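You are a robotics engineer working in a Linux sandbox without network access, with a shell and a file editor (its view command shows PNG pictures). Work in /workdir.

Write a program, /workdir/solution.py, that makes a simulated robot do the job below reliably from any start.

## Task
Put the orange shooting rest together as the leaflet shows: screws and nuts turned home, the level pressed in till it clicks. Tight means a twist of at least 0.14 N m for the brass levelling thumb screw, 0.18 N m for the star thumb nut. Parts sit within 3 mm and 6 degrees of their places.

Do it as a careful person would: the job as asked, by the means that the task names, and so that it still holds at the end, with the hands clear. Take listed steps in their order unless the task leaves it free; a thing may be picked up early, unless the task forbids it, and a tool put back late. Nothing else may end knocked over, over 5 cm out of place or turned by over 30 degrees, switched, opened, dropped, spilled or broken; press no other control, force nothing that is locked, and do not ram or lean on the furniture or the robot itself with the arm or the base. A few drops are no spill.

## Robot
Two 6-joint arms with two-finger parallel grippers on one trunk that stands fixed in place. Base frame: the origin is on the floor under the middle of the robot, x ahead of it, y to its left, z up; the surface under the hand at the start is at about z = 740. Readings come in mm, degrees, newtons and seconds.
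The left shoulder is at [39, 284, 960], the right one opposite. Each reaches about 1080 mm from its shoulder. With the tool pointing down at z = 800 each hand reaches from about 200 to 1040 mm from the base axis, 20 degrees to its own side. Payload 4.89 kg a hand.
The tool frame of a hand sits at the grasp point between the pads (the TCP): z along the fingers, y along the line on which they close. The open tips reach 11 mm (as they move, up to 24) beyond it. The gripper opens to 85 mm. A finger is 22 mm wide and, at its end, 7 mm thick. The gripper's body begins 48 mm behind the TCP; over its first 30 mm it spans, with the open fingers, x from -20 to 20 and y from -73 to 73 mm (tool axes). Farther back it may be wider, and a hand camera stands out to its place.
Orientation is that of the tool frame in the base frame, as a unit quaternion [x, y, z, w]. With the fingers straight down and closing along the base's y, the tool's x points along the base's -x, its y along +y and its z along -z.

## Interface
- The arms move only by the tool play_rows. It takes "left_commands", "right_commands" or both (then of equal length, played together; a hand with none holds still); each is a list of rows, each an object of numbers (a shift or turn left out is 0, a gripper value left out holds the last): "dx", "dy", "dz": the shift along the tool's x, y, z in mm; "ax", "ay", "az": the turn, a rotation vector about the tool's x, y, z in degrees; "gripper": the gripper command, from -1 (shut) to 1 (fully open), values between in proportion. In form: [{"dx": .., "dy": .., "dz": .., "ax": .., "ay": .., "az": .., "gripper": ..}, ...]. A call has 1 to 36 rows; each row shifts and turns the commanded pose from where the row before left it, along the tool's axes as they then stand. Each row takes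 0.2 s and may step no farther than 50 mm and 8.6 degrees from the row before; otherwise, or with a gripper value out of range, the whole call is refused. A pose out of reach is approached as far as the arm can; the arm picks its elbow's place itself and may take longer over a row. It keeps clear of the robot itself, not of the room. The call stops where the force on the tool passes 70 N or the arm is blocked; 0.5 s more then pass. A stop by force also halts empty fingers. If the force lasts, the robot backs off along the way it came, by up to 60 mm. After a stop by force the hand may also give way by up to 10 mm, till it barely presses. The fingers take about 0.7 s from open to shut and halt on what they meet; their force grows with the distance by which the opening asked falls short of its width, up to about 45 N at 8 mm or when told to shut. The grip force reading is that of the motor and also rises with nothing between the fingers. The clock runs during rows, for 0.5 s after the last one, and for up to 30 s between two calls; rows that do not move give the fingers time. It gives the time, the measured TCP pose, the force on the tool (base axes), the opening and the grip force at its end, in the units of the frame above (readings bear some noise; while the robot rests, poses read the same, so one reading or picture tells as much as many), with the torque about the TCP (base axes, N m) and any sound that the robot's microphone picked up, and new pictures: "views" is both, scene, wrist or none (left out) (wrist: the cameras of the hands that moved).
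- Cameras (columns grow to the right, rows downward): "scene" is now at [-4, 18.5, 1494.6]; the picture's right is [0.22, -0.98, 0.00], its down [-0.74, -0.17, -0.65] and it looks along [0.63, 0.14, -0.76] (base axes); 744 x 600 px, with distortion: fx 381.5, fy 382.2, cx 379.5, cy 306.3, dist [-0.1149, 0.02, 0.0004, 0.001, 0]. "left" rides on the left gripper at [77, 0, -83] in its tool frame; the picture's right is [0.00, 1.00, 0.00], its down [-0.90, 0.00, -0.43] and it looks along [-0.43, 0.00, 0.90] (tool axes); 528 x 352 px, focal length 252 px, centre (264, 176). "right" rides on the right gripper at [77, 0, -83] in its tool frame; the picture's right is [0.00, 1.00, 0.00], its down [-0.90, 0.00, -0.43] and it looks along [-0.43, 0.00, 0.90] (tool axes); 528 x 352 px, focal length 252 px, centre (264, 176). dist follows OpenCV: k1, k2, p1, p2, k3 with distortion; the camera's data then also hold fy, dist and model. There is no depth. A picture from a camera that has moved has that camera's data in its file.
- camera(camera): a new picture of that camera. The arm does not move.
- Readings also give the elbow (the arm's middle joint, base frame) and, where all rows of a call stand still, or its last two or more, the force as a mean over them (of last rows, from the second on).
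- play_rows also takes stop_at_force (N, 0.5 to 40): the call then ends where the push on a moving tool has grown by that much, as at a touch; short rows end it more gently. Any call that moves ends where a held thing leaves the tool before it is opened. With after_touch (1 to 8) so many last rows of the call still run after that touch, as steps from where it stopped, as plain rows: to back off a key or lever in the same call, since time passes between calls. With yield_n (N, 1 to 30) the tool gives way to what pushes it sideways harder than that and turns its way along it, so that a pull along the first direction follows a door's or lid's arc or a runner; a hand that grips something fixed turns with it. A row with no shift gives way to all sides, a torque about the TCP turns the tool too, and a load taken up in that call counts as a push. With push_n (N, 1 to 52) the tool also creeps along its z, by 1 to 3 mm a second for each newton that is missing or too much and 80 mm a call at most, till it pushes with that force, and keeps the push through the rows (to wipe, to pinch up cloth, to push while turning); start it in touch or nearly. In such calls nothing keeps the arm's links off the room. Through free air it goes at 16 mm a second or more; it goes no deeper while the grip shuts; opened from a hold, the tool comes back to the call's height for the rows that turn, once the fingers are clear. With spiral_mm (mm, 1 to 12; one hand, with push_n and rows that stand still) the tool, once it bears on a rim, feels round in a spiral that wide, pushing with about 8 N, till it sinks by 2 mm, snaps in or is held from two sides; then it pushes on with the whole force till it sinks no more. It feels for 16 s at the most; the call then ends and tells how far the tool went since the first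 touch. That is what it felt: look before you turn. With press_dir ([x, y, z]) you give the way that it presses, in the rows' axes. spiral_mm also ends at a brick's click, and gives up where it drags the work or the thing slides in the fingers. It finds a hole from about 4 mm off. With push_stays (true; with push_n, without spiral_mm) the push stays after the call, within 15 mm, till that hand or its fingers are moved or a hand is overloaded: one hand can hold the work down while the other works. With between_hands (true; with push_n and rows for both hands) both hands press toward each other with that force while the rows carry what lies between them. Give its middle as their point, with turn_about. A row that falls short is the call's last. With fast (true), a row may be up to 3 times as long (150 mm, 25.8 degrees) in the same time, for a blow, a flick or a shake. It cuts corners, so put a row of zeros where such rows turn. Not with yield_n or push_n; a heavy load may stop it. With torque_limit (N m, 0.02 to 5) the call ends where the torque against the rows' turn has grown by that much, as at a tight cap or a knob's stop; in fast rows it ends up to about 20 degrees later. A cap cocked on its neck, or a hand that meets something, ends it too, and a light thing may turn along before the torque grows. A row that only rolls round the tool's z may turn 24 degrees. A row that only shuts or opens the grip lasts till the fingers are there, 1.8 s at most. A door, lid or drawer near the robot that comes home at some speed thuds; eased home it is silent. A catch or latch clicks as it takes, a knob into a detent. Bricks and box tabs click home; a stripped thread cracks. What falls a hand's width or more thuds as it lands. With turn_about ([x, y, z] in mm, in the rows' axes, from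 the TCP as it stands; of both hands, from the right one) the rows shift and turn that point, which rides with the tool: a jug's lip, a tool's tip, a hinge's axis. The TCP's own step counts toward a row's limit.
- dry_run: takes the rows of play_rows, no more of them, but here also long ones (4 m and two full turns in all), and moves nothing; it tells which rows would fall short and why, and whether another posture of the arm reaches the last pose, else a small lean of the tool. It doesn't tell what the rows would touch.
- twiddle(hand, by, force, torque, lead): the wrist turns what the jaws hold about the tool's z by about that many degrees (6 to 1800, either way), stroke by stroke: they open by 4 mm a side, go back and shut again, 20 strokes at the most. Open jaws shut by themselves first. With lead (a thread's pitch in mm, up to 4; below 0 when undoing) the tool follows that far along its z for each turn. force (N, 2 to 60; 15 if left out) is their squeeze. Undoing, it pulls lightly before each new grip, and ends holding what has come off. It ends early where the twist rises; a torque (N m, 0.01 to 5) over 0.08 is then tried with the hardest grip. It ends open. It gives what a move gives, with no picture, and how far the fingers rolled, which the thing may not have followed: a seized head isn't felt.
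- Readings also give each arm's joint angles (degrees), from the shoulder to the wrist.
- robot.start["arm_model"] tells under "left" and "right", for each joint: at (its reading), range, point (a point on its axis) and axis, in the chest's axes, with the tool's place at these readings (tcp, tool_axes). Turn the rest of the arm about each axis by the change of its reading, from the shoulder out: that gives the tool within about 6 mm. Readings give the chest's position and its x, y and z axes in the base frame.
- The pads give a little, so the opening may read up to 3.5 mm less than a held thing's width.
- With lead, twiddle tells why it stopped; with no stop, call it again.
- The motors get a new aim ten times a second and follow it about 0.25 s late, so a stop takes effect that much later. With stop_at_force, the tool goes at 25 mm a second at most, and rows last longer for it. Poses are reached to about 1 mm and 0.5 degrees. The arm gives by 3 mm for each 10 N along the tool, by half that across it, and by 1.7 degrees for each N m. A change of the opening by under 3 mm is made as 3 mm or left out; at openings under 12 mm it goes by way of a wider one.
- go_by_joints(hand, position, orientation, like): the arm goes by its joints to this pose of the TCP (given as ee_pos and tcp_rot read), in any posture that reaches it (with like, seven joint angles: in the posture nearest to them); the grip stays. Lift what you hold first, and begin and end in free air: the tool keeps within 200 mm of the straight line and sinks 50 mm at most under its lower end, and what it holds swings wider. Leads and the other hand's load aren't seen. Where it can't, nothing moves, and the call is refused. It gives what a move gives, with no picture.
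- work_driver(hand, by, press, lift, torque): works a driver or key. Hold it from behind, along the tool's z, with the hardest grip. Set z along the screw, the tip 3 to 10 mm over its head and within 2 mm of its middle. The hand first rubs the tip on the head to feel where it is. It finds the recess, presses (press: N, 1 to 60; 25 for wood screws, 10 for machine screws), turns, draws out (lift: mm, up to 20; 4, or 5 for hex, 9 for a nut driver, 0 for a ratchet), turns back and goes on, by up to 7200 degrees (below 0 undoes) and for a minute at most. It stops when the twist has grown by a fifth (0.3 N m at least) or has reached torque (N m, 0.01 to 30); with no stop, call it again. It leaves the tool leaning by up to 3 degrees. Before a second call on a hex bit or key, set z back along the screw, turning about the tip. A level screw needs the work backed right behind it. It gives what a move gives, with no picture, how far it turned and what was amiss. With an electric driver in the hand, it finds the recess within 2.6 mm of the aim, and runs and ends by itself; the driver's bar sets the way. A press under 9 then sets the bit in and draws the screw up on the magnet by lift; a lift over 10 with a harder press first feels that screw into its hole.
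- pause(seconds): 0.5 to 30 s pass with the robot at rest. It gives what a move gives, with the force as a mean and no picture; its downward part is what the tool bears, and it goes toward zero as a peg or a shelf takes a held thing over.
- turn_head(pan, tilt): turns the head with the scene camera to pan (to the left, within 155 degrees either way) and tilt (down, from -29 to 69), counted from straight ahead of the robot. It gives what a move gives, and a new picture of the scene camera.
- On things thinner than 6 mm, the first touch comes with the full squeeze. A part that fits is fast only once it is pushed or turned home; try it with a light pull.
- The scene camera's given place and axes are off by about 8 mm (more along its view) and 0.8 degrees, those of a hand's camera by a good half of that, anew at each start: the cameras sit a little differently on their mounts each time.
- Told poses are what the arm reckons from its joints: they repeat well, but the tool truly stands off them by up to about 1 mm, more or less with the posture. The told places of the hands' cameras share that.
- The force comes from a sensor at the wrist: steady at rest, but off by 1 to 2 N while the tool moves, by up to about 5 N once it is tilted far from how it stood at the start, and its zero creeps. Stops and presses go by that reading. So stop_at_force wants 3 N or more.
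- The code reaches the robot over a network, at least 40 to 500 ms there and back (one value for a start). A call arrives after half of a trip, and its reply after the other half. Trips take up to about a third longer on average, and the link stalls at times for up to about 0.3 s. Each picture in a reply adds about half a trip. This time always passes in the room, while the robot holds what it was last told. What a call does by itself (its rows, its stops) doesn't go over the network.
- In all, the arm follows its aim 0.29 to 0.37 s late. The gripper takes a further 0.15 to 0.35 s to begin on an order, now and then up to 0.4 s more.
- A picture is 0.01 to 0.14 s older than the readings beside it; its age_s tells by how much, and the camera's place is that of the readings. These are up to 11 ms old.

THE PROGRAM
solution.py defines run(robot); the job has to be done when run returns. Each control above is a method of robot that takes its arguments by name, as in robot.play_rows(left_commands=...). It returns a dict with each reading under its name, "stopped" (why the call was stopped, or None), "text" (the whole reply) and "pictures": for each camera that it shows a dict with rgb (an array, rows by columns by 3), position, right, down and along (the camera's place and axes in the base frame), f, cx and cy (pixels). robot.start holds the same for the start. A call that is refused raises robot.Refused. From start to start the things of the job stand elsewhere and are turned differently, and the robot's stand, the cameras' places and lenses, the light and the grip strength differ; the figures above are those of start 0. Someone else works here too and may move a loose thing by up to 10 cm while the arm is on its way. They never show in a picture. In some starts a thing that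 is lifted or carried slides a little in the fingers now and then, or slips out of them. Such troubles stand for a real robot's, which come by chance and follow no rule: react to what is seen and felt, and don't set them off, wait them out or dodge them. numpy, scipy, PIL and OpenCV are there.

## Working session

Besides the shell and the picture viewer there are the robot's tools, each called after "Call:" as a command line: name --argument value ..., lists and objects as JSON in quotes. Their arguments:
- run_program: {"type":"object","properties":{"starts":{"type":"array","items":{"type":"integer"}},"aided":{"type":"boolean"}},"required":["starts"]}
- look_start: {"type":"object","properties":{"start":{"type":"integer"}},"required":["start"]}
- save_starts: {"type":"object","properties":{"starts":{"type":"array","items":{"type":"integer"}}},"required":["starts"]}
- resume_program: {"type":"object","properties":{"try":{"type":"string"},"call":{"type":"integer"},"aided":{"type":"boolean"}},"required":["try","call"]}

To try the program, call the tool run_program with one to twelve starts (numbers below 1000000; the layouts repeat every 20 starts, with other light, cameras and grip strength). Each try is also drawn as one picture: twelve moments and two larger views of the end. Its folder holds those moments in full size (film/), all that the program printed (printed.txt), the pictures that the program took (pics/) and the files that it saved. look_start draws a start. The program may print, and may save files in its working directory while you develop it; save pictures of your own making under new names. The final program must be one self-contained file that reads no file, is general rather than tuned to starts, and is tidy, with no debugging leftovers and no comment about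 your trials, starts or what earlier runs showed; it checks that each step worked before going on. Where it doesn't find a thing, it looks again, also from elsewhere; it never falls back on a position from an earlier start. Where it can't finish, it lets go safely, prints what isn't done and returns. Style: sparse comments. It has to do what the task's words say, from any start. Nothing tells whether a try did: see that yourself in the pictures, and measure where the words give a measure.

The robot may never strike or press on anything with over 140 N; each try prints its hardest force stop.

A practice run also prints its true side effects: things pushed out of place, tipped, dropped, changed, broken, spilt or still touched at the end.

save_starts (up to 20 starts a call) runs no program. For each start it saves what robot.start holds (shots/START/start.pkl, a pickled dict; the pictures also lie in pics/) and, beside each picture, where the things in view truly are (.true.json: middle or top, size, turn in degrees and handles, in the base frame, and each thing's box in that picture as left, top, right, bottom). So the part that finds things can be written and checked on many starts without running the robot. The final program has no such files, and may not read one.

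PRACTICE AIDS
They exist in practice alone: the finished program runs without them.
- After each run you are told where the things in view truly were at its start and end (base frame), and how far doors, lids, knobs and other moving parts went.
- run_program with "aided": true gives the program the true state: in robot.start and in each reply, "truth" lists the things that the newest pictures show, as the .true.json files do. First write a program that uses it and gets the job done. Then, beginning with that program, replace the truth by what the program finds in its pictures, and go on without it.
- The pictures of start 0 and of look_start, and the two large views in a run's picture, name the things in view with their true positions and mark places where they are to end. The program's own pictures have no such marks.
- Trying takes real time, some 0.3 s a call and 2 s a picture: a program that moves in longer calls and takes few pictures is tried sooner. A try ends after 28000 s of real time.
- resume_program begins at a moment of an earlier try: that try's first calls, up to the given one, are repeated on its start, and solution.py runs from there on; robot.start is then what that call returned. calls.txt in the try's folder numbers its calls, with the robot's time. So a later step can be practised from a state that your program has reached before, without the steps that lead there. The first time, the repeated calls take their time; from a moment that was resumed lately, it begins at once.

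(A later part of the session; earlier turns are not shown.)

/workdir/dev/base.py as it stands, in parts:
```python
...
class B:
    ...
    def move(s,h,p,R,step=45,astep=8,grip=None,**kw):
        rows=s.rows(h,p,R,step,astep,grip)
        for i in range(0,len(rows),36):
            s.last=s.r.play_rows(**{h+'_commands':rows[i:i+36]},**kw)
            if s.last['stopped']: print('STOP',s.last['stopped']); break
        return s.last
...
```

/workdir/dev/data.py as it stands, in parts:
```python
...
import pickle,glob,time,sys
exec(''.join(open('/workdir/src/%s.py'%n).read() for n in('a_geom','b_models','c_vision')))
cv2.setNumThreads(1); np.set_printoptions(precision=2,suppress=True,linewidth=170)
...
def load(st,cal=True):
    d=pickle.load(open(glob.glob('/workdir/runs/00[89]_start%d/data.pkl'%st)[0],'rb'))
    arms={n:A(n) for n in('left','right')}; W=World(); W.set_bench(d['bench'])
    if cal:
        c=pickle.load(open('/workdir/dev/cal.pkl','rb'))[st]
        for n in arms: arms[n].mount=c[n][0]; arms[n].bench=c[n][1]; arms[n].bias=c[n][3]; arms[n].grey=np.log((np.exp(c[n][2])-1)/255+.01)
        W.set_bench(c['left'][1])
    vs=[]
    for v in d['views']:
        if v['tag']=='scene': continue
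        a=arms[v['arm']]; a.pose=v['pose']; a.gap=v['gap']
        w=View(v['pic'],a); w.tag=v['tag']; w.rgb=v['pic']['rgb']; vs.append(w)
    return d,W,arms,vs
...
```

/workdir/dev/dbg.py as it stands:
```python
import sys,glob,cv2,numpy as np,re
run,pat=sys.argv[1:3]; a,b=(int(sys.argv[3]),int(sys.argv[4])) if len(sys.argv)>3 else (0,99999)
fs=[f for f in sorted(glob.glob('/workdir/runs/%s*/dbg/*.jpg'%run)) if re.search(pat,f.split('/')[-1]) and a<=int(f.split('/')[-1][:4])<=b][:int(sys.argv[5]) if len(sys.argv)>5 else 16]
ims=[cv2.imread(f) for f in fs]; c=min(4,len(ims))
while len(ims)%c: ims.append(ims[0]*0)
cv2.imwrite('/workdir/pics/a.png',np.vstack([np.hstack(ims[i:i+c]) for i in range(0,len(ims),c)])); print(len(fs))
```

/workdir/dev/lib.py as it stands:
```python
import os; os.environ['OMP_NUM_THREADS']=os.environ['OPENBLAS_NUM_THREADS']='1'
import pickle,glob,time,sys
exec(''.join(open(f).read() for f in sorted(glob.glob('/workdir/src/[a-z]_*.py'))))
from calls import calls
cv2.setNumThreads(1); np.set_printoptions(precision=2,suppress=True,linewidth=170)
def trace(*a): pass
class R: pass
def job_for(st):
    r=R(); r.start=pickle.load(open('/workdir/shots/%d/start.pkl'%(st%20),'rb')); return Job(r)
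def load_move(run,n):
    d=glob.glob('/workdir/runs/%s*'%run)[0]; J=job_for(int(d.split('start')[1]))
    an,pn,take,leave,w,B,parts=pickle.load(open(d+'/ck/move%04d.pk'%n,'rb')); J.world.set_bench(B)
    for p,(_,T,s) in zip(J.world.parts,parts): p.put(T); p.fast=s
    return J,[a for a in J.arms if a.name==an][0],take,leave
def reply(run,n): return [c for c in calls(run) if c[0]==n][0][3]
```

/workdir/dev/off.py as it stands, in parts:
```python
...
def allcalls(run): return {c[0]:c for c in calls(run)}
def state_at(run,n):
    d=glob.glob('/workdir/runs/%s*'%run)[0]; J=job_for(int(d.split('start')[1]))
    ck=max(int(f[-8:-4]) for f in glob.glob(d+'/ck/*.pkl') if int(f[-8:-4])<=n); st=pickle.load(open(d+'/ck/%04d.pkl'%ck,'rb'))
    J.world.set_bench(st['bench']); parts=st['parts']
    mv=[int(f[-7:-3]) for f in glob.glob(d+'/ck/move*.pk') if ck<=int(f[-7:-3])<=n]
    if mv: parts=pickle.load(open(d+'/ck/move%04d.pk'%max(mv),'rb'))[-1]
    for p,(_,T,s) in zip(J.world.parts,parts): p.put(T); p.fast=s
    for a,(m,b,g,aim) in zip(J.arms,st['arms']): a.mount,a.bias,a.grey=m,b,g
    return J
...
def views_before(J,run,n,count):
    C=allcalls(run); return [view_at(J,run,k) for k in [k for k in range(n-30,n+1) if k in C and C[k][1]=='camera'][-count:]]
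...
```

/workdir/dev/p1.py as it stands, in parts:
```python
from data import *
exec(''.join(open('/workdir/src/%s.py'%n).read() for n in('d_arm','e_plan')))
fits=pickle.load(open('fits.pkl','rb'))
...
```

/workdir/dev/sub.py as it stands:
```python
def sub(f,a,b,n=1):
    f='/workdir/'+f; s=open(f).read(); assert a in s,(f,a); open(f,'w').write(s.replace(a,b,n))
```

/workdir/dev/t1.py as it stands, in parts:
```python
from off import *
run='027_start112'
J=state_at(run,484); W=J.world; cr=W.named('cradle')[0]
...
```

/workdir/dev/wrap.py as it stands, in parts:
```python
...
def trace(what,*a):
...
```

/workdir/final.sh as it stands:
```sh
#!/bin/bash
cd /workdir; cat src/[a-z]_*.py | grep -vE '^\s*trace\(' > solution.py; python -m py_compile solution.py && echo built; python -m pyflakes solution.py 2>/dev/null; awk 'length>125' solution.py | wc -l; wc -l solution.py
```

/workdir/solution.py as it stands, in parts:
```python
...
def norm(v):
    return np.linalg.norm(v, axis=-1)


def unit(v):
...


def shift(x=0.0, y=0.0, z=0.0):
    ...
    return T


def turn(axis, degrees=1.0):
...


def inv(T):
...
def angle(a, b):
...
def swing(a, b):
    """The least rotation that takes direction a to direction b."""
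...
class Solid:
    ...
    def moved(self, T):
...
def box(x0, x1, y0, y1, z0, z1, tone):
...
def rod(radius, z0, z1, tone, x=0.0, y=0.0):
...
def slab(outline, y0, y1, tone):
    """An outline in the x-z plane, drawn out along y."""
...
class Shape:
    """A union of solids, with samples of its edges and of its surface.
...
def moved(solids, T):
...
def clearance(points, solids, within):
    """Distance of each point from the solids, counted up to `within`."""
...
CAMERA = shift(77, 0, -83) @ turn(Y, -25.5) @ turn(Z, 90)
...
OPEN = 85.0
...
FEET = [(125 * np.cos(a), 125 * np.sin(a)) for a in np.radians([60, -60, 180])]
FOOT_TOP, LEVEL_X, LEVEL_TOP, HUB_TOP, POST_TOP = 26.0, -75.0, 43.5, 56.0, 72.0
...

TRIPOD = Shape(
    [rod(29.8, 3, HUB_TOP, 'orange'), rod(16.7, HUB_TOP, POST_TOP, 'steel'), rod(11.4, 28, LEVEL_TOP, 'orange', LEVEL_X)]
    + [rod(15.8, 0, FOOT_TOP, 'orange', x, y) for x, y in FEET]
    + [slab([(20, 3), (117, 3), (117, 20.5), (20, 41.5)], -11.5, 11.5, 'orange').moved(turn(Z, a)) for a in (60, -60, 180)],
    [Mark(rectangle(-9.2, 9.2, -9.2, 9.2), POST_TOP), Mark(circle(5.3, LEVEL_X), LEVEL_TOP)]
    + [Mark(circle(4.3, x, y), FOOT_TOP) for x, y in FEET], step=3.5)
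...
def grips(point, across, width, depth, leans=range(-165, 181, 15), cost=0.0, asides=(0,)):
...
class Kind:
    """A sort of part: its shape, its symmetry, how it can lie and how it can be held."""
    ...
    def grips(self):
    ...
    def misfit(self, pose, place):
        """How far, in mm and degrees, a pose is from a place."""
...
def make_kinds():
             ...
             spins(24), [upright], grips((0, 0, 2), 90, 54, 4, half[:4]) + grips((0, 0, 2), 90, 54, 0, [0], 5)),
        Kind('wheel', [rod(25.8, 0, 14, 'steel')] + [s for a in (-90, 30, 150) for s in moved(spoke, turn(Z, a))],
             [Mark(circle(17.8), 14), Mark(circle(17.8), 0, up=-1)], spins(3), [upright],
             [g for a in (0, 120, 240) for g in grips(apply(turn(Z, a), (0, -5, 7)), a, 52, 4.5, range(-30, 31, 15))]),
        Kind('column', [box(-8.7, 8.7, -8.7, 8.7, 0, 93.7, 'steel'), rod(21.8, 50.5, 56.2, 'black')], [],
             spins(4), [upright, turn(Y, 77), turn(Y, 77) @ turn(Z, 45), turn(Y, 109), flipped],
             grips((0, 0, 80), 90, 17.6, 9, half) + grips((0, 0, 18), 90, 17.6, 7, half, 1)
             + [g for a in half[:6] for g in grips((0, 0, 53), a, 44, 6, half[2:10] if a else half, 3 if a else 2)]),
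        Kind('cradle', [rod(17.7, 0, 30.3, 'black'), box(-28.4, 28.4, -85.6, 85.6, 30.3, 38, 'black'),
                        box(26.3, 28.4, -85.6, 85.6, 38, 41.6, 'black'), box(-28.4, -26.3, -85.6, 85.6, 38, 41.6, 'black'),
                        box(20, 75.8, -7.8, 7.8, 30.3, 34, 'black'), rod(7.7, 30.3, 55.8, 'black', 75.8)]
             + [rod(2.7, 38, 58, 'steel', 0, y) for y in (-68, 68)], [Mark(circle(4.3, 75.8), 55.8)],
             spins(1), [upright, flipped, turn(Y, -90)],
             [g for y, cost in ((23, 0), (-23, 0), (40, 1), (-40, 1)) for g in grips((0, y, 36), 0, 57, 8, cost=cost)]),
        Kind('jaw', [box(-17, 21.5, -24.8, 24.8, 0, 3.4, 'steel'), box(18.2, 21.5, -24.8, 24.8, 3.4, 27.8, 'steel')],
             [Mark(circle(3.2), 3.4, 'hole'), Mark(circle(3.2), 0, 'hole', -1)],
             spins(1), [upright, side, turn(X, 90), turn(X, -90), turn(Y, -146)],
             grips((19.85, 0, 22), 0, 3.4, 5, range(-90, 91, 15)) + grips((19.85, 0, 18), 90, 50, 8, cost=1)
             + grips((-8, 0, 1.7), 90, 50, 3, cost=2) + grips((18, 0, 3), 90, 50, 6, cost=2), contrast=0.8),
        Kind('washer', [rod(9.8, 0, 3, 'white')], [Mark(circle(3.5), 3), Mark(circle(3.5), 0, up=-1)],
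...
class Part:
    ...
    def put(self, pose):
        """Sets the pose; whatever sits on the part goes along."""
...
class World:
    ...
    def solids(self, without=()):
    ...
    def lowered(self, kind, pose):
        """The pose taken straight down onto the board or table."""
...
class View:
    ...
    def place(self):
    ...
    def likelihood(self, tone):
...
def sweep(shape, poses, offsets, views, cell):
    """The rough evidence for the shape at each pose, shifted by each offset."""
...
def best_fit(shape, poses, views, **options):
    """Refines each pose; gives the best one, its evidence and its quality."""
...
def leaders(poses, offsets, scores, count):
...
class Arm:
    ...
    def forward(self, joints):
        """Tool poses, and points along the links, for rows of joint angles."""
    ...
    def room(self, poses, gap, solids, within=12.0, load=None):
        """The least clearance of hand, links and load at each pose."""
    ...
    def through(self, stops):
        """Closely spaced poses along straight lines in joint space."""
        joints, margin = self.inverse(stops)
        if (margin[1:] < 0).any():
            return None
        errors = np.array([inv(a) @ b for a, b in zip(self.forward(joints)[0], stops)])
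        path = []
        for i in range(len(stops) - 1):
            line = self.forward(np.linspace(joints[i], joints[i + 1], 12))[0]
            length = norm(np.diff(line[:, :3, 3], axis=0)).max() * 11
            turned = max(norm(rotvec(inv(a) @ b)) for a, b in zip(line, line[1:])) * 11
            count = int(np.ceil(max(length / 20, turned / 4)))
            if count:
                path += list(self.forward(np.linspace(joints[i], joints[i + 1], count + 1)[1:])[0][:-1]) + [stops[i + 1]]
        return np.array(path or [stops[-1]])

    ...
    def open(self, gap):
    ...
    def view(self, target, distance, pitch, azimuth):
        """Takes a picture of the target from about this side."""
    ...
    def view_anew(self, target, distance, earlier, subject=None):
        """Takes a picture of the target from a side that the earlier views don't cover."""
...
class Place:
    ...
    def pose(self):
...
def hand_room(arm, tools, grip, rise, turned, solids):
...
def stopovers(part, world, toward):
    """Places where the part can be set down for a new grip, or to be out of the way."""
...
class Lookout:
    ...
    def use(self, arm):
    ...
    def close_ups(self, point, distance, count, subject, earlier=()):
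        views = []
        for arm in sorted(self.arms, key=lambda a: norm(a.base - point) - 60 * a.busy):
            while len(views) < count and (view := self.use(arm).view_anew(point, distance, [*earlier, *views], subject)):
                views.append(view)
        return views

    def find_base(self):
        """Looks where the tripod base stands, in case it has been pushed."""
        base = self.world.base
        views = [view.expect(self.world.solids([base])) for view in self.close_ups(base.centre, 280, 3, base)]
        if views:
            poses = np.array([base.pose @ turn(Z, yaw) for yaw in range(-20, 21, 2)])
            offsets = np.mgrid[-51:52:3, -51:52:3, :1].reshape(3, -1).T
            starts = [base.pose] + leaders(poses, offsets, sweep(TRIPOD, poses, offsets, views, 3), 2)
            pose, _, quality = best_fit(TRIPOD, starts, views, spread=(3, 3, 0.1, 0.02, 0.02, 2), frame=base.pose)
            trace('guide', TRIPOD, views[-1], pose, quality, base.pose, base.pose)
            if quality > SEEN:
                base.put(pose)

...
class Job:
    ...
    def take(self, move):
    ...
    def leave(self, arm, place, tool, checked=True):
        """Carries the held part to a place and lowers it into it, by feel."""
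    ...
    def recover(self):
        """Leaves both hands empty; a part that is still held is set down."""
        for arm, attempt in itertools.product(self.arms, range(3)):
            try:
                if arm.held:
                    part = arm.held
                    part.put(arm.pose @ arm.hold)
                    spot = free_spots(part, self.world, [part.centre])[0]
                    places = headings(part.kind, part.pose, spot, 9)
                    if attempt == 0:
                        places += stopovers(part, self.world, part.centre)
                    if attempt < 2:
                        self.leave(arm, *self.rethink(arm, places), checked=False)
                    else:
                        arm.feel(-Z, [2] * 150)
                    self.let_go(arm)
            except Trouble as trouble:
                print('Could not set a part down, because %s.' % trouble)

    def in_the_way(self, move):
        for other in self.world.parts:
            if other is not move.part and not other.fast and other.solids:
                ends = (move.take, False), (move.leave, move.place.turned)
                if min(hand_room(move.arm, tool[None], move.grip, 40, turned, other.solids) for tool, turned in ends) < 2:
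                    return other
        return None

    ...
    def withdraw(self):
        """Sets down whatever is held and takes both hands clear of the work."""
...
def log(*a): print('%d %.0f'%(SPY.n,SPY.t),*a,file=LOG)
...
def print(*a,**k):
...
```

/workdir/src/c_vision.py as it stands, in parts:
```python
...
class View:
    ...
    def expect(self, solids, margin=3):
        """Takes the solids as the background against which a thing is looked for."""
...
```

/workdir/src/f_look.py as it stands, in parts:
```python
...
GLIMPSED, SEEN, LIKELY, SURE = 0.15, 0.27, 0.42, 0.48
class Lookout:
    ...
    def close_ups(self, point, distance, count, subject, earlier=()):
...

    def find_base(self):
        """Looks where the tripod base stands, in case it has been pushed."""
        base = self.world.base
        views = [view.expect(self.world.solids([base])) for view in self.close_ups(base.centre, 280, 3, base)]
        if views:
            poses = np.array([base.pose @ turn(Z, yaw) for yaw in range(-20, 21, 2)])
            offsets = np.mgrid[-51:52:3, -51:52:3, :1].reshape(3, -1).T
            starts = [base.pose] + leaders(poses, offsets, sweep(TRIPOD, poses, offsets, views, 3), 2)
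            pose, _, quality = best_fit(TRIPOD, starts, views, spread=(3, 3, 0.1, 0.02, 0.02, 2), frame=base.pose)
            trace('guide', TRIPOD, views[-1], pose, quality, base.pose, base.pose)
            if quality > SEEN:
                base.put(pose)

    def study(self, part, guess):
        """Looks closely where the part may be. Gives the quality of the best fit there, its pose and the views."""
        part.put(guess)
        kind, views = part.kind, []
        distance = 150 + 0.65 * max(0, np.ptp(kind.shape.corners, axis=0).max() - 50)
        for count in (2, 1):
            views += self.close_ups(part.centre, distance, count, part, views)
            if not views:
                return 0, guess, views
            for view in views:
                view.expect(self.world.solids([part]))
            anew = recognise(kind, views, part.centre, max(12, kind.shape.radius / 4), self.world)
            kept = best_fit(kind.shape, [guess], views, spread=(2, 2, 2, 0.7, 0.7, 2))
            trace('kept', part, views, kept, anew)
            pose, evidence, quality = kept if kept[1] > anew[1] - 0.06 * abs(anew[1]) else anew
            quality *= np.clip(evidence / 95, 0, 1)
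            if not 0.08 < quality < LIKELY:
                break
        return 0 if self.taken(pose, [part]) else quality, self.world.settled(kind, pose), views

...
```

```bash
cd /workdir && grep -l Traceback runs/02[5-9]*/log.txt runs/03*/log.txt; ./final.sh; cat > /tmp/unused.py <<'E'
import ast,collections,re
src=open('/workdir/solution.py').read(); tree=ast.parse(src)
for f in ast.walk(tree):
    if isinstance(f,ast.FunctionDef):
        st={n.id for n in ast.walk(f) if isinstance(n,ast.Name) and isinstance(n.ctx,ast.Store)}|{a.arg for a in f.args.args}
        ld={n.id for n in ast.walk(f) if isinstance(n,ast.Name) and isinstance(n.ctx,ast.Load)}
        u=st-ld-{'_','self'}
        if u: print('unused in',f.name,u)
words=collections.Counter(re.findall(r'[A-Za-z_]\w*',src))
for n in ast.walk(tree):
    if isinstance(n,(ast.FunctionDef,ast.ClassDef)) and words[n.name]<2: print('def once',n.name)
    if isinstance(n,ast.Name) and isinstance(n.ctx,ast.Store) and words[n.id]<2: print('name once',n.id)
stores={n.attr for n in ast.walk(tree) if isinstance(n,ast.Attribute) and isinstance(n.ctx,ast.Store)}
loads={n.attr for n in ast.walk(tree) if isinstance(n,ast.Attribute) and isinstance(n.ctx,ast.Load)}
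print('attrs never read',stores-loads)
E
python /tmp/unused.py; awk 'length>120{print length": "$0}' solution.py; grep -n '#' solution.py | grep -v -- '------'
```

```text
runs/025_start65/log.txt
runs/025_start79/log.txt
built
3
2104 solution.py
unused in through {'errors'}
def once run
name once errors
attrs never read set()
121:     [rod(29.8, 3, HUB_TOP, 'orange'), rod(16.7, HUB_TOP, POST_TOP, 'steel'), rod(11.4, 28, LEVEL_TOP, 'orange', LEVEL_X)]
124:     + [slab([(20, 3), (117, 3), (117, 20.5), (20, 41.5)], -11.5, 11.5, 'orange').moved(turn(Z, a)) for a in (60, -60, 180)],
123:                         box(26.3, 28.4, -85.6, 85.6, 38, 41.6, 'black'), box(-28.4, -26.3, -85.6, 85.6, 38, 41.6, 'black'),
125:             flat = self.lowered(kind, pose @ shift(*kind.shape.centre) @ swing(up, pose[2, :3]) @ shift(*-kind.shape.centre))
126:                 d = cv2.transform(cv2.transform(self.colour, np.c_[np.eye(3), -mean] / spread[:, None]) ** 2, np.ones((1, 3)))
126:             self.maps[None] = np.max([self.likelihood(t) * cv2.dilate(np.uint8(self.behind == t)[self.index], np.ones((4, 4)))
122:             if np.einsum('aij,bij->ab', found, T @ kind.symmetry).max(initial=0) < 2 + 2 * np.cos(np.radians(0.6 * step)):
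124:         plain = cv2.erode(plain * (cv2.morphologyEx(view.index, cv2.MORPH_GRADIENT, np.ones((3, 3))) == 0), np.ones((3, 3)))
125:     uv = cv2.projectPoints(local.reshape(-1, 3), np.zeros(3), np.zeros(3), lens, np.array(picture.get('dist', [0.0] * 5)))[0]
123:         self.force, self.torque = np.array(reply[self.name + '_wrist_force']), np.array(reply[self.name + '_wrist_torque'])
124:         elbow = np.arccos(np.clip((r * r + h * h - self.UPPER ** 2 - self.FORE ** 2) / (2 * self.UPPER * self.FORE), -1, 1))
121:                 stops[1:1] = [shift(*unit((self.base - T[:3, 3]) * (1, 1, 0)) * back) @ shift(z=top + rise - T[2, 3]) @ T
121:                 path += list(self.forward(np.linspace(joints[i], joints[i + 1], count + 1)[1:])[0][:-1]) + [stops[i + 1]]
122:         rows = self.rows([shift(*way * k / count) @ self.aim for k in range(1, count + 1)]) if way.any() else [{}] * count
122:         """Takes a picture. The told places of tool and camera disagree a little; the tool is reckoned from the camera."""
123:             good[good] = np.min([self.room(poses[good], gap, self.world.solids(), 16) for gap in (self.gap, OPEN)], 0) > 15
121:         apart = [angle((poses @ CAMERA)[:, :3, 3] - target, v.eye - target) for v in earlier] or [42 - abs(pitches - 25)]
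123:         self.local, self.parent, self.depth, self.drop, self.price, self.turned = local, parent, depth, drop, price, turned
124:         self.arm, self.part, self.grip, self.place, self.total = start.arms[a], start.part, start.grips[g], end.place, total
127:         return np.mean(clearance(points, others, 2) < 0.8) > 0.45 or np.mean(clearance(points, self.world.fixed, 2) < -4) > 0.3
121:             while len(views) < count and (view := self.use(arm).view_anew(point, distance, [*earlier, *views], subject)):
121:         still = best_fit(shape, [expected], [view], spread=(0.1, 0.4, 0.4, 0.5, 0.7, 0.5), frame=grip @ swing(Z, across),
123:                 fit = best_fit(shape, [start], [view], spread=(0.2, 0.4, 3, 1, play, 1), frame=frame, reaches=(4, 3, 2, 2))
122:                 if min(hand_room(move.arm, tool[None], move.grip, 40, turned, other.solids) for tool, turned in ends) < 2:
124:             places = [p for p in stopovers(other, self.world, other.centre) if norm(p.pose[:3, 3] - other.pose[:3, 3]) > 40]
330:# Where a part stands in its holder and how deep, and the tilts at which it can be laid down.
583:# Mean and spread of log red/green, log blue/green and log brightness, counted from the board's grey.
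600:# What gives a part away from afar: its tones, their height over the table, and the weight of stray edges.
1670:# The leaflet's steps: the part, what it goes on, its seats there, and how high above them it enters and is let go.
1684:# The pitch of each thread, the twist in N m to which it is turned home, and the degrees turned between checks.
1752:        # One picture doesn't show shifts along its line of sight, so a slide is taken to go downward if it can.
1945:            # Fingers that have sunk too low may have caught on something else.
1972:        # The first survey is the finer measure, unless the base has been pushed since.
```

```bash
cd /workdir && tail -3 runs/025_start65/log.txt runs/025_start79/log.txt | cut -c1-200; grep -A12 Traceback runs/025_start79/log.txt | tail -5 | cut -c1-160; cat dev/x3.py; python dev/dbg.py '031*start144' 'pin' 660 690 8
```

```text
                 ~~~~~~~^^^^^^^
  File "solution.py", line 2072, in fit
    raise Trouble('the %s would not go into its place' % name)
<run_path>.Trouble: the washer would not go into its place

def TEST(job):
    W=job.world; rng=np.random.default_rng(int(abs(job.robot.start['pictures']['scene']['position'][0])*1000)%100000); dropped=set()
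    travel=Arm.travel
    def dropping(self,goal):
        p=self.held
        if SPY.t>5000: raise SystemError('time')
        if p and id(p) not in dropped:
            dropped.add(id(p)); path=self.route(goal)
            if path is not None and rng.random()<0.4:
                path=list(path[:max(1,int(len(path)*rng.uniform(0,1)**1.5))])
                while path: self.play(self.rows(path[:36])); path=path[36:]
                log('DROP',p.name,brief(self.pose@self.hold)); self.open(self.grip.opening); self.lose()
        return travel(self,goal)
    Arm.travel=dropping
4tail: option used in invalid context -- 3
```

View /workdir/runs/031_start148/film.png

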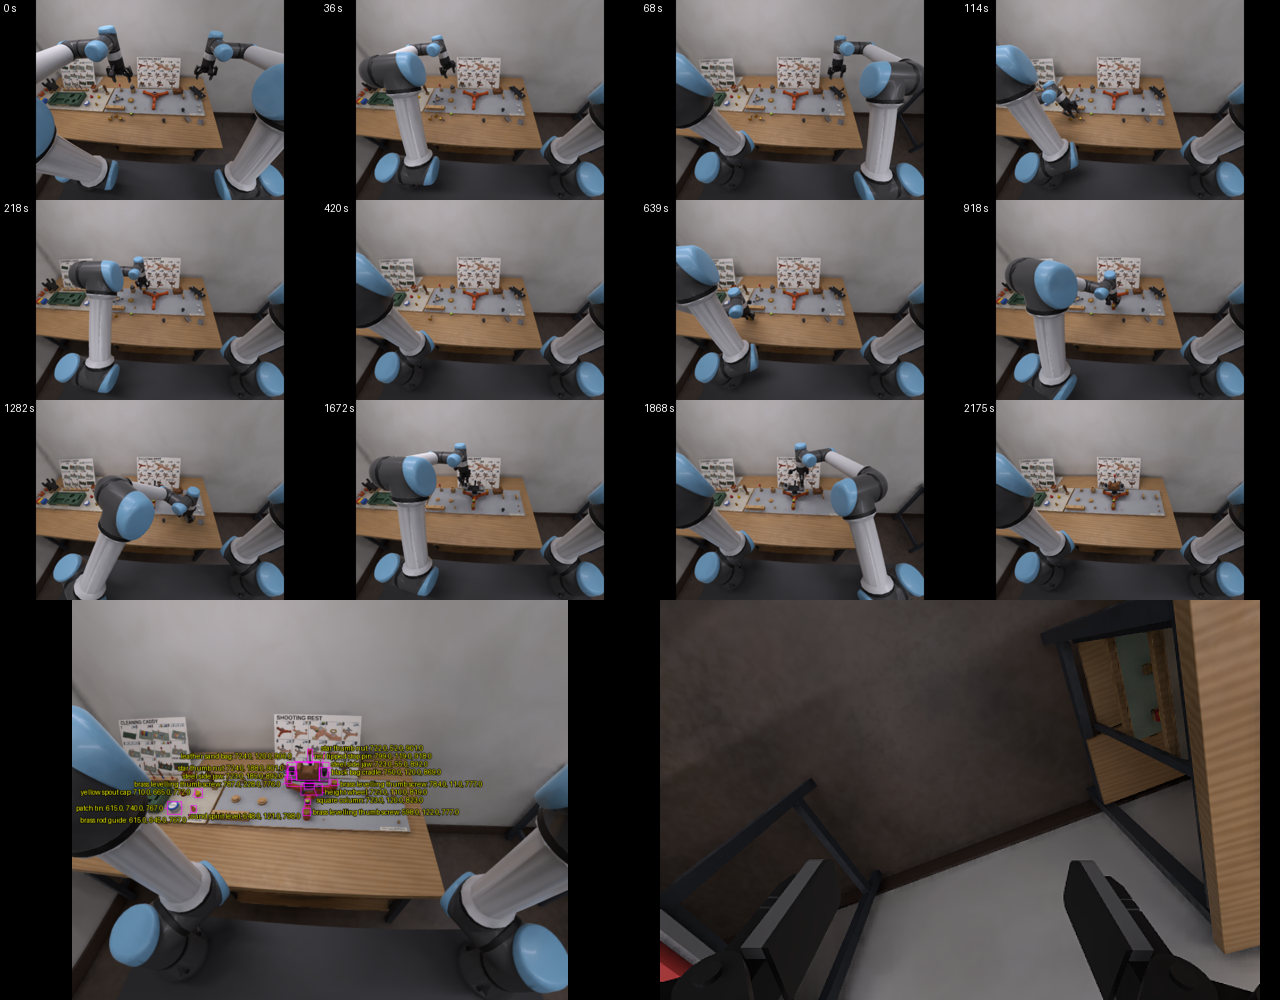

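```bash
cd /workdir && cat > /tmp/e4.py <<'E'
import sys; sys.path.insert(0,'/workdir/dev')
from sub import sub
B,C,D,P,L,J=['src/%s.py'%n for n in ('b_models','c_vision','d_arm','e_plan','f_look','g_job')]
sub(D,"        errors = np.array([inv(a) @ b for a, b in zip(self.forward(joints)[0], stops)])\n","")
sub(B,"""    [rod(29.8, 3, HUB_TOP, 'orange'), rod(16.7, HUB_TOP, POST_TOP, 'steel'), rod(11.4, 28, LEVEL_TOP, 'orange', LEVEL_X)]
    + [rod(15.8, 0, FOOT_TOP, 'orange', x, y) for x, y in FEET]
    + [slab([(20, 3), (117, 3), (117, 20.5), (20, 41.5)], -11.5, 11.5, 'orange').moved(turn(Z, a)) for a in (60, -60, 180)],
""","""    [rod(29.8, 3, HUB_TOP, 'orange'), rod(16.7, HUB_TOP, POST_TOP, 'steel')]
    + [rod(11.4, 28, LEVEL_TOP, 'orange', LEVEL_X)] + [rod(15.8, 0, FOOT_TOP, 'orange', x, y) for x, y in FEET]
    + [LEG.moved(turn(Z, a)) for a in (60, -60, 180)],
""")
sub(B,"TRIPOD = Shape(\n","LEG = slab([(20, 3), (117, 3), (117, 20.5), (20, 41.5)], -11.5, 11.5, 'orange')\nTRIPOD = Shape(\n")
sub(B,"""        Kind('cradle', [rod(17.7, 0, 30.3, 'black'), box(-28.4, 28.4, -85.6, 85.6, 30.3, 38, 'black'),
                        box(26.3, 28.4, -85.6, 85.6, 38, 41.6, 'black'), box(-28.4, -26.3, -85.6, 85.6, 38, 41.6, 'black'),
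                        box(20, 75.8, -7.8, 7.8, 30.3, 34, 'black'), rod(7.7, 30.3, 55.8, 'black', 75.8)]
""","""        Kind('cradle', [rod(17.7, 0, 30.3, 'black'), box(-28.4, 28.4, -85.6, 85.6, 30.3, 38, 'black')]
             + [box(x, x + 2.1, -85.6, 85.6, 38, 41.6, 'black') for x in (26.3, -28.4)]
             + [box(20, 75.8, -7.8, 7.8, 30.3, 34, 'black'), rod(7.7, 30.3, 55.8, 'black', 75.8)]
""")
sub(B,"""            flat = self.lowered(kind, pose @ shift(*kind.shape.centre) @ swing(up, pose[2, :3]) @ shift(*-kind.shape.centre))
""","""            middle = shift(*kind.shape.centre)
            flat = self.lowered(kind, pose @ middle @ swing(up, pose[2, :3]) @ inv(middle))
""")
sub(C,"""                d = cv2.transform(cv2.transform(self.colour, np.c_[np.eye(3), -mean] / spread[:, None]) ** 2, np.ones((1, 3)))
""","""                scaled = cv2.transform(self.colour, np.c_[np.eye(3), -mean] / spread[:, None])
                d = cv2.transform(scaled ** 2, np.ones((1, 3)))
""")
sub(C,"""            self.maps[None] = np.max([self.likelihood(t) * cv2.dilate(np.uint8(self.behind == t)[self.index], np.ones((4, 4)))
                                      for t in set(self.behind)], 0)
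""","""            areas = {t: cv2.dilate(np.uint8(self.behind == t)[self.index], np.ones((4, 4))) for t in set(self.behind)}
            self.maps[None] = np.max([self.likelihood(t) * area for t, area in areas.items()], 0)
""")
sub(C,"""            if np.einsum('aij,bij->ab', found, T @ kind.symmetry).max(initial=0) < 2 + 2 * np.cos(np.radians(0.6 * step)):
""","""            likeness = np.einsum('aij,bij->ab', found, T @ kind.symmetry).max(initial=0)
            if likeness < 2 + 2 * np.cos(np.radians(0.6 * step)):
""")
sub(C,"""        plain = cv2.erode(plain * (cv2.morphologyEx(view.index, cv2.MORPH_GRADIENT, np.ones((3, 3))) == 0), np.ones((3, 3)))
""","""        unbroken = cv2.morphologyEx(view.index, cv2.MORPH_GRADIENT, np.ones((3, 3))) == 0
        plain = cv2.erode(plain * unbroken, np.ones((3, 3)))
""")
sub(C,"""    uv = cv2.projectPoints(local.reshape(-1, 3), np.zeros(3), np.zeros(3), lens, np.array(picture.get('dist', [0.0] * 5)))[0]
""","""    distortion = np.array(picture.get('dist', [0.0] * 5))
    uv = cv2.projectPoints(local.reshape(-1, 3), np.zeros(3), np.zeros(3), lens, distortion)[0]
""")
sub(D,"""        self.force, self.torque = np.array(reply[self.name + '_wrist_force']), np.array(reply[self.name + '_wrist_torque'])
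""","""        self.force = np.array(reply[self.name + '_wrist_force'])
        self.torque = np.array(reply[self.name + '_wrist_torque'])
""")
sub(D,"""        elbow = np.arccos(np.clip((r * r + h * h - self.UPPER ** 2 - self.FORE ** 2) / (2 * self.UPPER * self.FORE), -1, 1))
""","""        cosine = (r * r + h * h - self.UPPER ** 2 - self.FORE ** 2) / (2 * self.UPPER * self.FORE)
        elbow = np.arccos(np.clip(cosine, -1, 1))
""")
sub(D,"""                stops[1:1] = [shift(*unit((self.base - T[:3, 3]) * (1, 1, 0)) * back) @ shift(z=top + rise - T[2, 3]) @ T
                              for T in ends]
""","""                stops[1:1] = [shift(*unit(self.base[:2] - T[:2, 3]) * back, top + rise - T[2, 3]) @ T for T in ends]
""")
sub(D,"""                path += list(self.forward(np.linspace(joints[i], joints[i + 1], count + 1)[1:])[0][:-1]) + [stops[i + 1]]
""","""                path += [*self.forward(np.linspace(joints[i], joints[i + 1], count + 1))[0][1:-1], stops[i + 1]]
""")
sub(D,"""        rows = self.rows([shift(*way * k / count) @ self.aim for k in range(1, count + 1)]) if way.any() else [{}] * count
""","""        poses = [shift(*way * k / count) @ self.aim for k in range(1, count + 1)]
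        rows = self.rows(poses) if way.any() else [{}] * count
""")
sub(D,'"""Takes a picture. The told places of tool and camera disagree a little; the tool is reckoned from the camera."""','"""Takes a picture, and brings the told place of the tool into line with that of the camera."""')
sub(D,"""            good[good] = np.min([self.room(poses[good], gap, self.world.solids(), 16) for gap in (self.gap, OPEN)], 0) > 15
""","""            room = [self.room(poses[good], gap, self.world.solids(), 16) for gap in (self.gap, OPEN)]
            good[good] = np.min(room, 0) > 15
""")
sub(D,"""        apart = [angle((poses @ CAMERA)[:, :3, 3] - target, v.eye - target) for v in earlier] or [42 - abs(pitches - 25)]
""","""        eyes = (poses @ CAMERA)[:, :3, 3]
        apart = [angle(eyes - target, v.eye - target) for v in earlier] or [42 - abs(pitches - 25)]
""")
sub(P,"""        self.local, self.parent, self.depth, self.drop, self.price, self.turned = local, parent, depth, drop, price, turned
""","""        self.local, self.parent, self.depth, self.drop = local, parent, depth, drop
        self.price, self.turned = price, turned
""")
sub(P,"""        self.arm, self.part, self.grip, self.place, self.total = start.arms[a], start.part, start.grips[g], end.place, total
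        self.take, self.leave = start.tools[a, g], end.tools[a, g]
""","""        self.arm, self.part, self.grip, self.place = start.arms[a], start.part, start.grips[g], end.place
        self.take, self.leave, self.total = start.tools[a, g], end.tools[a, g], total
""")
sub(L,"""        return np.mean(clearance(points, others, 2) < 0.8) > 0.45 or np.mean(clearance(points, self.world.fixed, 2) < -4) > 0.3
""","""        return (np.mean(clearance(points, others, 2) < 0.8) > 0.45
                or np.mean(clearance(points, self.world.fixed, 2) < -4) > 0.3)
""")
sub(L,"""        views = []
        for arm in sorted(self.arms, key=lambda a: norm(a.base - point) - 60 * a.busy):
            while len(views) < count and (view := self.use(arm).view_anew(point, distance, [*earlier, *views], subject)):
                views.append(view)
        return views
""","""        views, first = list(earlier), len(earlier)
        for arm in sorted(self.arms, key=lambda a: norm(a.base - point) - 60 * a.busy):
            while len(views) < first + count and (view := self.use(arm).view_anew(point, distance, views, subject)):
                views.append(view)
        return views[first:]
""")
sub(J,"""        still = best_fit(shape, [expected], [view], spread=(0.1, 0.4, 0.4, 0.5, 0.7, 0.5), frame=grip @ swing(Z, across),
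                         reaches=(3, 2, 2))
""","""        still = best_fit(shape, [expected], [view], spread=(0.1, 0.4, 0.4, 0.5, 0.7, 0.5),
                         frame=grip @ swing(Z, across), reaches=(3, 2, 2))
""")
sub(J,"""                fit = best_fit(shape, [start], [view], spread=(0.2, 0.4, 3, 1, play, 1), frame=frame, reaches=(4, 3, 2, 2))
""","""                spread = 0.2, 0.4, 3, 1, play, 1
                fit = best_fit(shape, [start], [view], spread=spread, frame=frame, reaches=(4, 3, 2, 2))
""")
sub(J,"""        for other in self.world.parts:
            if other is not move.part and not other.fast and other.solids:
                ends = (move.take, False), (move.leave, move.place.turned)
                if min(hand_room(move.arm, tool[None], move.grip, 40, turned, other.solids) for tool, turned in ends) < 2:
""","""        ends = (move.take[None], False), (move.leave[None], move.place.turned)
        for other in self.world.parts:
            if other is not move.part and not other.fast and other.solids:
                if min(hand_room(move.arm, tools, move.grip, 40, turned, other.solids) for tools, turned in ends) < 2:
""")
sub(J,"""            places = [p for p in stopovers(other, self.world, other.centre) if norm(p.pose[:3, 3] - other.pose[:3, 3]) > 40]
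""","""            places = [place for place in stopovers(other, self.world, other.centre)
                      if norm(place.pose[:3, 3] - other.pose[:3, 3]) > 40]
""")
sub(L,"""            poses = np.array([base.pose @ turn(Z, yaw) for yaw in range(-20, 21, 2)])
            offsets = np.mgrid[-51:52:3, -51:52:3, :1].reshape(3, -1).T
            starts = [base.pose] + leaders(poses, offsets, sweep(TRIPOD, poses, offsets, views, 3), 2)
""","""            poses = np.array([base.pose @ turn(Z, yaw) for yaw in range(-30, 31, 2)])
            offsets = np.mgrid[-104:105:4, -104:105:4, :1].reshape(3, -1).T
            starts = [base.pose] + leaders(poses, offsets, sweep(TRIPOD, poses, offsets, views, 4), 3)
""")
sub(J,"""    except Trouble as trouble:
        print('Stopped because %s. Not done: %s.' % (trouble, ', '.join(name for name, _ in left)))
    finally:
        job.withdraw()
""","""    except Exception as trouble:
        print('Stopped: %s. Not done: %s.' % (trouble, ', '.join(name for name, _ in left)))
    job.withdraw()
""")
E
cp -r src /tmp/src_pre_tidy; python /tmp/e4.py && ./final.sh && python /tmp/unused.py; awk 'length>120{print length": "$0}' solution.py
cd dev; cat > t5.py <<'E'
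from off import *
import resource
for run,n in (('031_start144',699),('030_start119',182),('027_start112',490)):
    C=allcalls(run); d=glob.glob('/workdir/runs/%s*'%run)[0]
    n=min(int(l.split()[0]) for l in open(d+'/log.txt') if ' guide ' in l and ' q ' in l and int(l.split()[0])>=n-3)
    J=state_at(run,n); W=J.world; base=W.base; true=base.pose.copy()
    V=views_before(J,run,n,3); J.lookout.close_ups=lambda *a: V
    for dx,dy,yaw in ((0,0,0),(70,-70,12),(-95,20,-25),(10,98,5)):
        base.put(true@shift(dx,dy)@turn(Z,yaw)); t=time.time(); J.lookout.find_base()
        print(run,n,(dx,dy,yaw),np.round(base.kind.misfit(base.pose,true),1),'%.1fs'%(time.time()-t),resource.getrusage(0).ru_maxrss//1024)
E
python t5.py
```

```text
built
0
2116 solution.py
def once run
attrs never read set()
031_start144 699 (0, 0, 0) [0.2 0.2] 1.7s 232
031_start144 699 (70, -70, 12) [97. 12.] 1.4s 236
031_start144 699 (-95, 20, -25) [97.3 25. ] 1.9s 311
031_start144 699 (10, 98, 5) [99.6  5. ] 2.1s 361
030_start119 185 (0, 0, 0) [0.3 0.3] 1.4s 361
030_start119 185 (70, -70, 12) [4.7 1.9] 1.2s 361
030_start119 185 (-95, 20, -25) [5.5 1.1] 2.3s 378
030_start119 185 (10, 98, 5) [0.2 0.2] 1.6s 378
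027_start112 490 (0, 0, 0) [0.2 0. ] 1.5s 378
027_start112 490 (70, -70, 12) [0.2 0. ] 2.6s 435
027_start112 490 (-95, 20, -25) [0.2 0. ] 1.2s 435
027_start112 490 (10, 98, 5) [0.3 0. ] 1.4s 435
```

```bash
cd /workdir && cat > /tmp/e5.py <<'E'
import sys; sys.path.insert(0,'/workdir/dev')
s=open('/workdir/src/f_look.py').read()
a=s.index("    def find_base(self):"); b=s.index("    def study(self")
s=s[:a]+'''    def find_base(self):
        """Looks where the tripod base stands, in case it has been pushed."""
        world, base, before = self.world, self.world.base, self.world.base.pose
        views = [view.expect(world.solids([base, *base.load])) for view in self.close_ups(base.centre, 280, 3, base)]
        if views:
            poses = np.array([before @ turn(Z, yaw) for yaw in range(-30, 31, 2)])
            offsets = np.mgrid[-104:105:4, -104:105:4, :1].reshape(3, -1).T
            fits = []
            for start in [before] + leaders(poses, offsets, sweep(TRIPOD, poses, offsets, views, 4), 4):
                base.put(start)
                fits.append(best_fit(TRIPOD, [start], [view.expect(world.solids([base])) for view in views],
                                     spread=(3, 3, 0.1, 0.02, 0.02, 2), frame=start, reaches=(7, 5, 4, 3, 2, 2)))
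            pose, _, quality = max(fits, key=lambda fit: fit[1])
            trace('guide', TRIPOD, views[-1], pose, quality, before, before)
            base.put(pose if quality > SEEN else before)

'''+s[b:]
open('/workdir/src/f_look.py','w').write(s)
E
python /tmp/e5.py; cd dev; python t5.py
```

```text
031_start144 699 (0, 0, 0) [0.2 0.2] 1.8s 232
031_start144 699 (70, -70, 12) [0.6 0. ] 1.7s 236
031_start144 699 (-95, 20, -25) [97.3 25. ] 2.0s 310
031_start144 699 (10, 98, 5) [2.2 0.9] 2.1s 361
030_start119 185 (0, 0, 0) [0.3 0.3] 1.6s 361
030_start119 185 (70, -70, 12) [0.3 0.3] 1.5s 361
030_start119 185 (-95, 20, -25) [0.4 0.3] 2.1s 380
030_start119 185 (10, 98, 5) [0.3 0.3] 1.8s 380
027_start112 490 (0, 0, 0) [0.2 0. ] 1.6s 380
027_start112 490 (70, -70, 12) [0.2 0. ] 2.7s 437
027_start112 490 (-95, 20, -25) [0.2 0. ] 1.4s 437
027_start112 490 (10, 98, 5) [0.3 0. ] 1.8s 437
```

```bash
cd /workdir && ./final.sh && python /tmp/unused.py; awk 'length>120' solution.py | wc -l; grep -nE 'trace|open\(.*[rw]b|pickle|truth' solution.py | head; md5sum solution.py
```

```text
built
0
2119 solution.py
def once run
attrs never read set()
0
f6888b285c03268f04d3ea8c99fe349f  solution.py
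```

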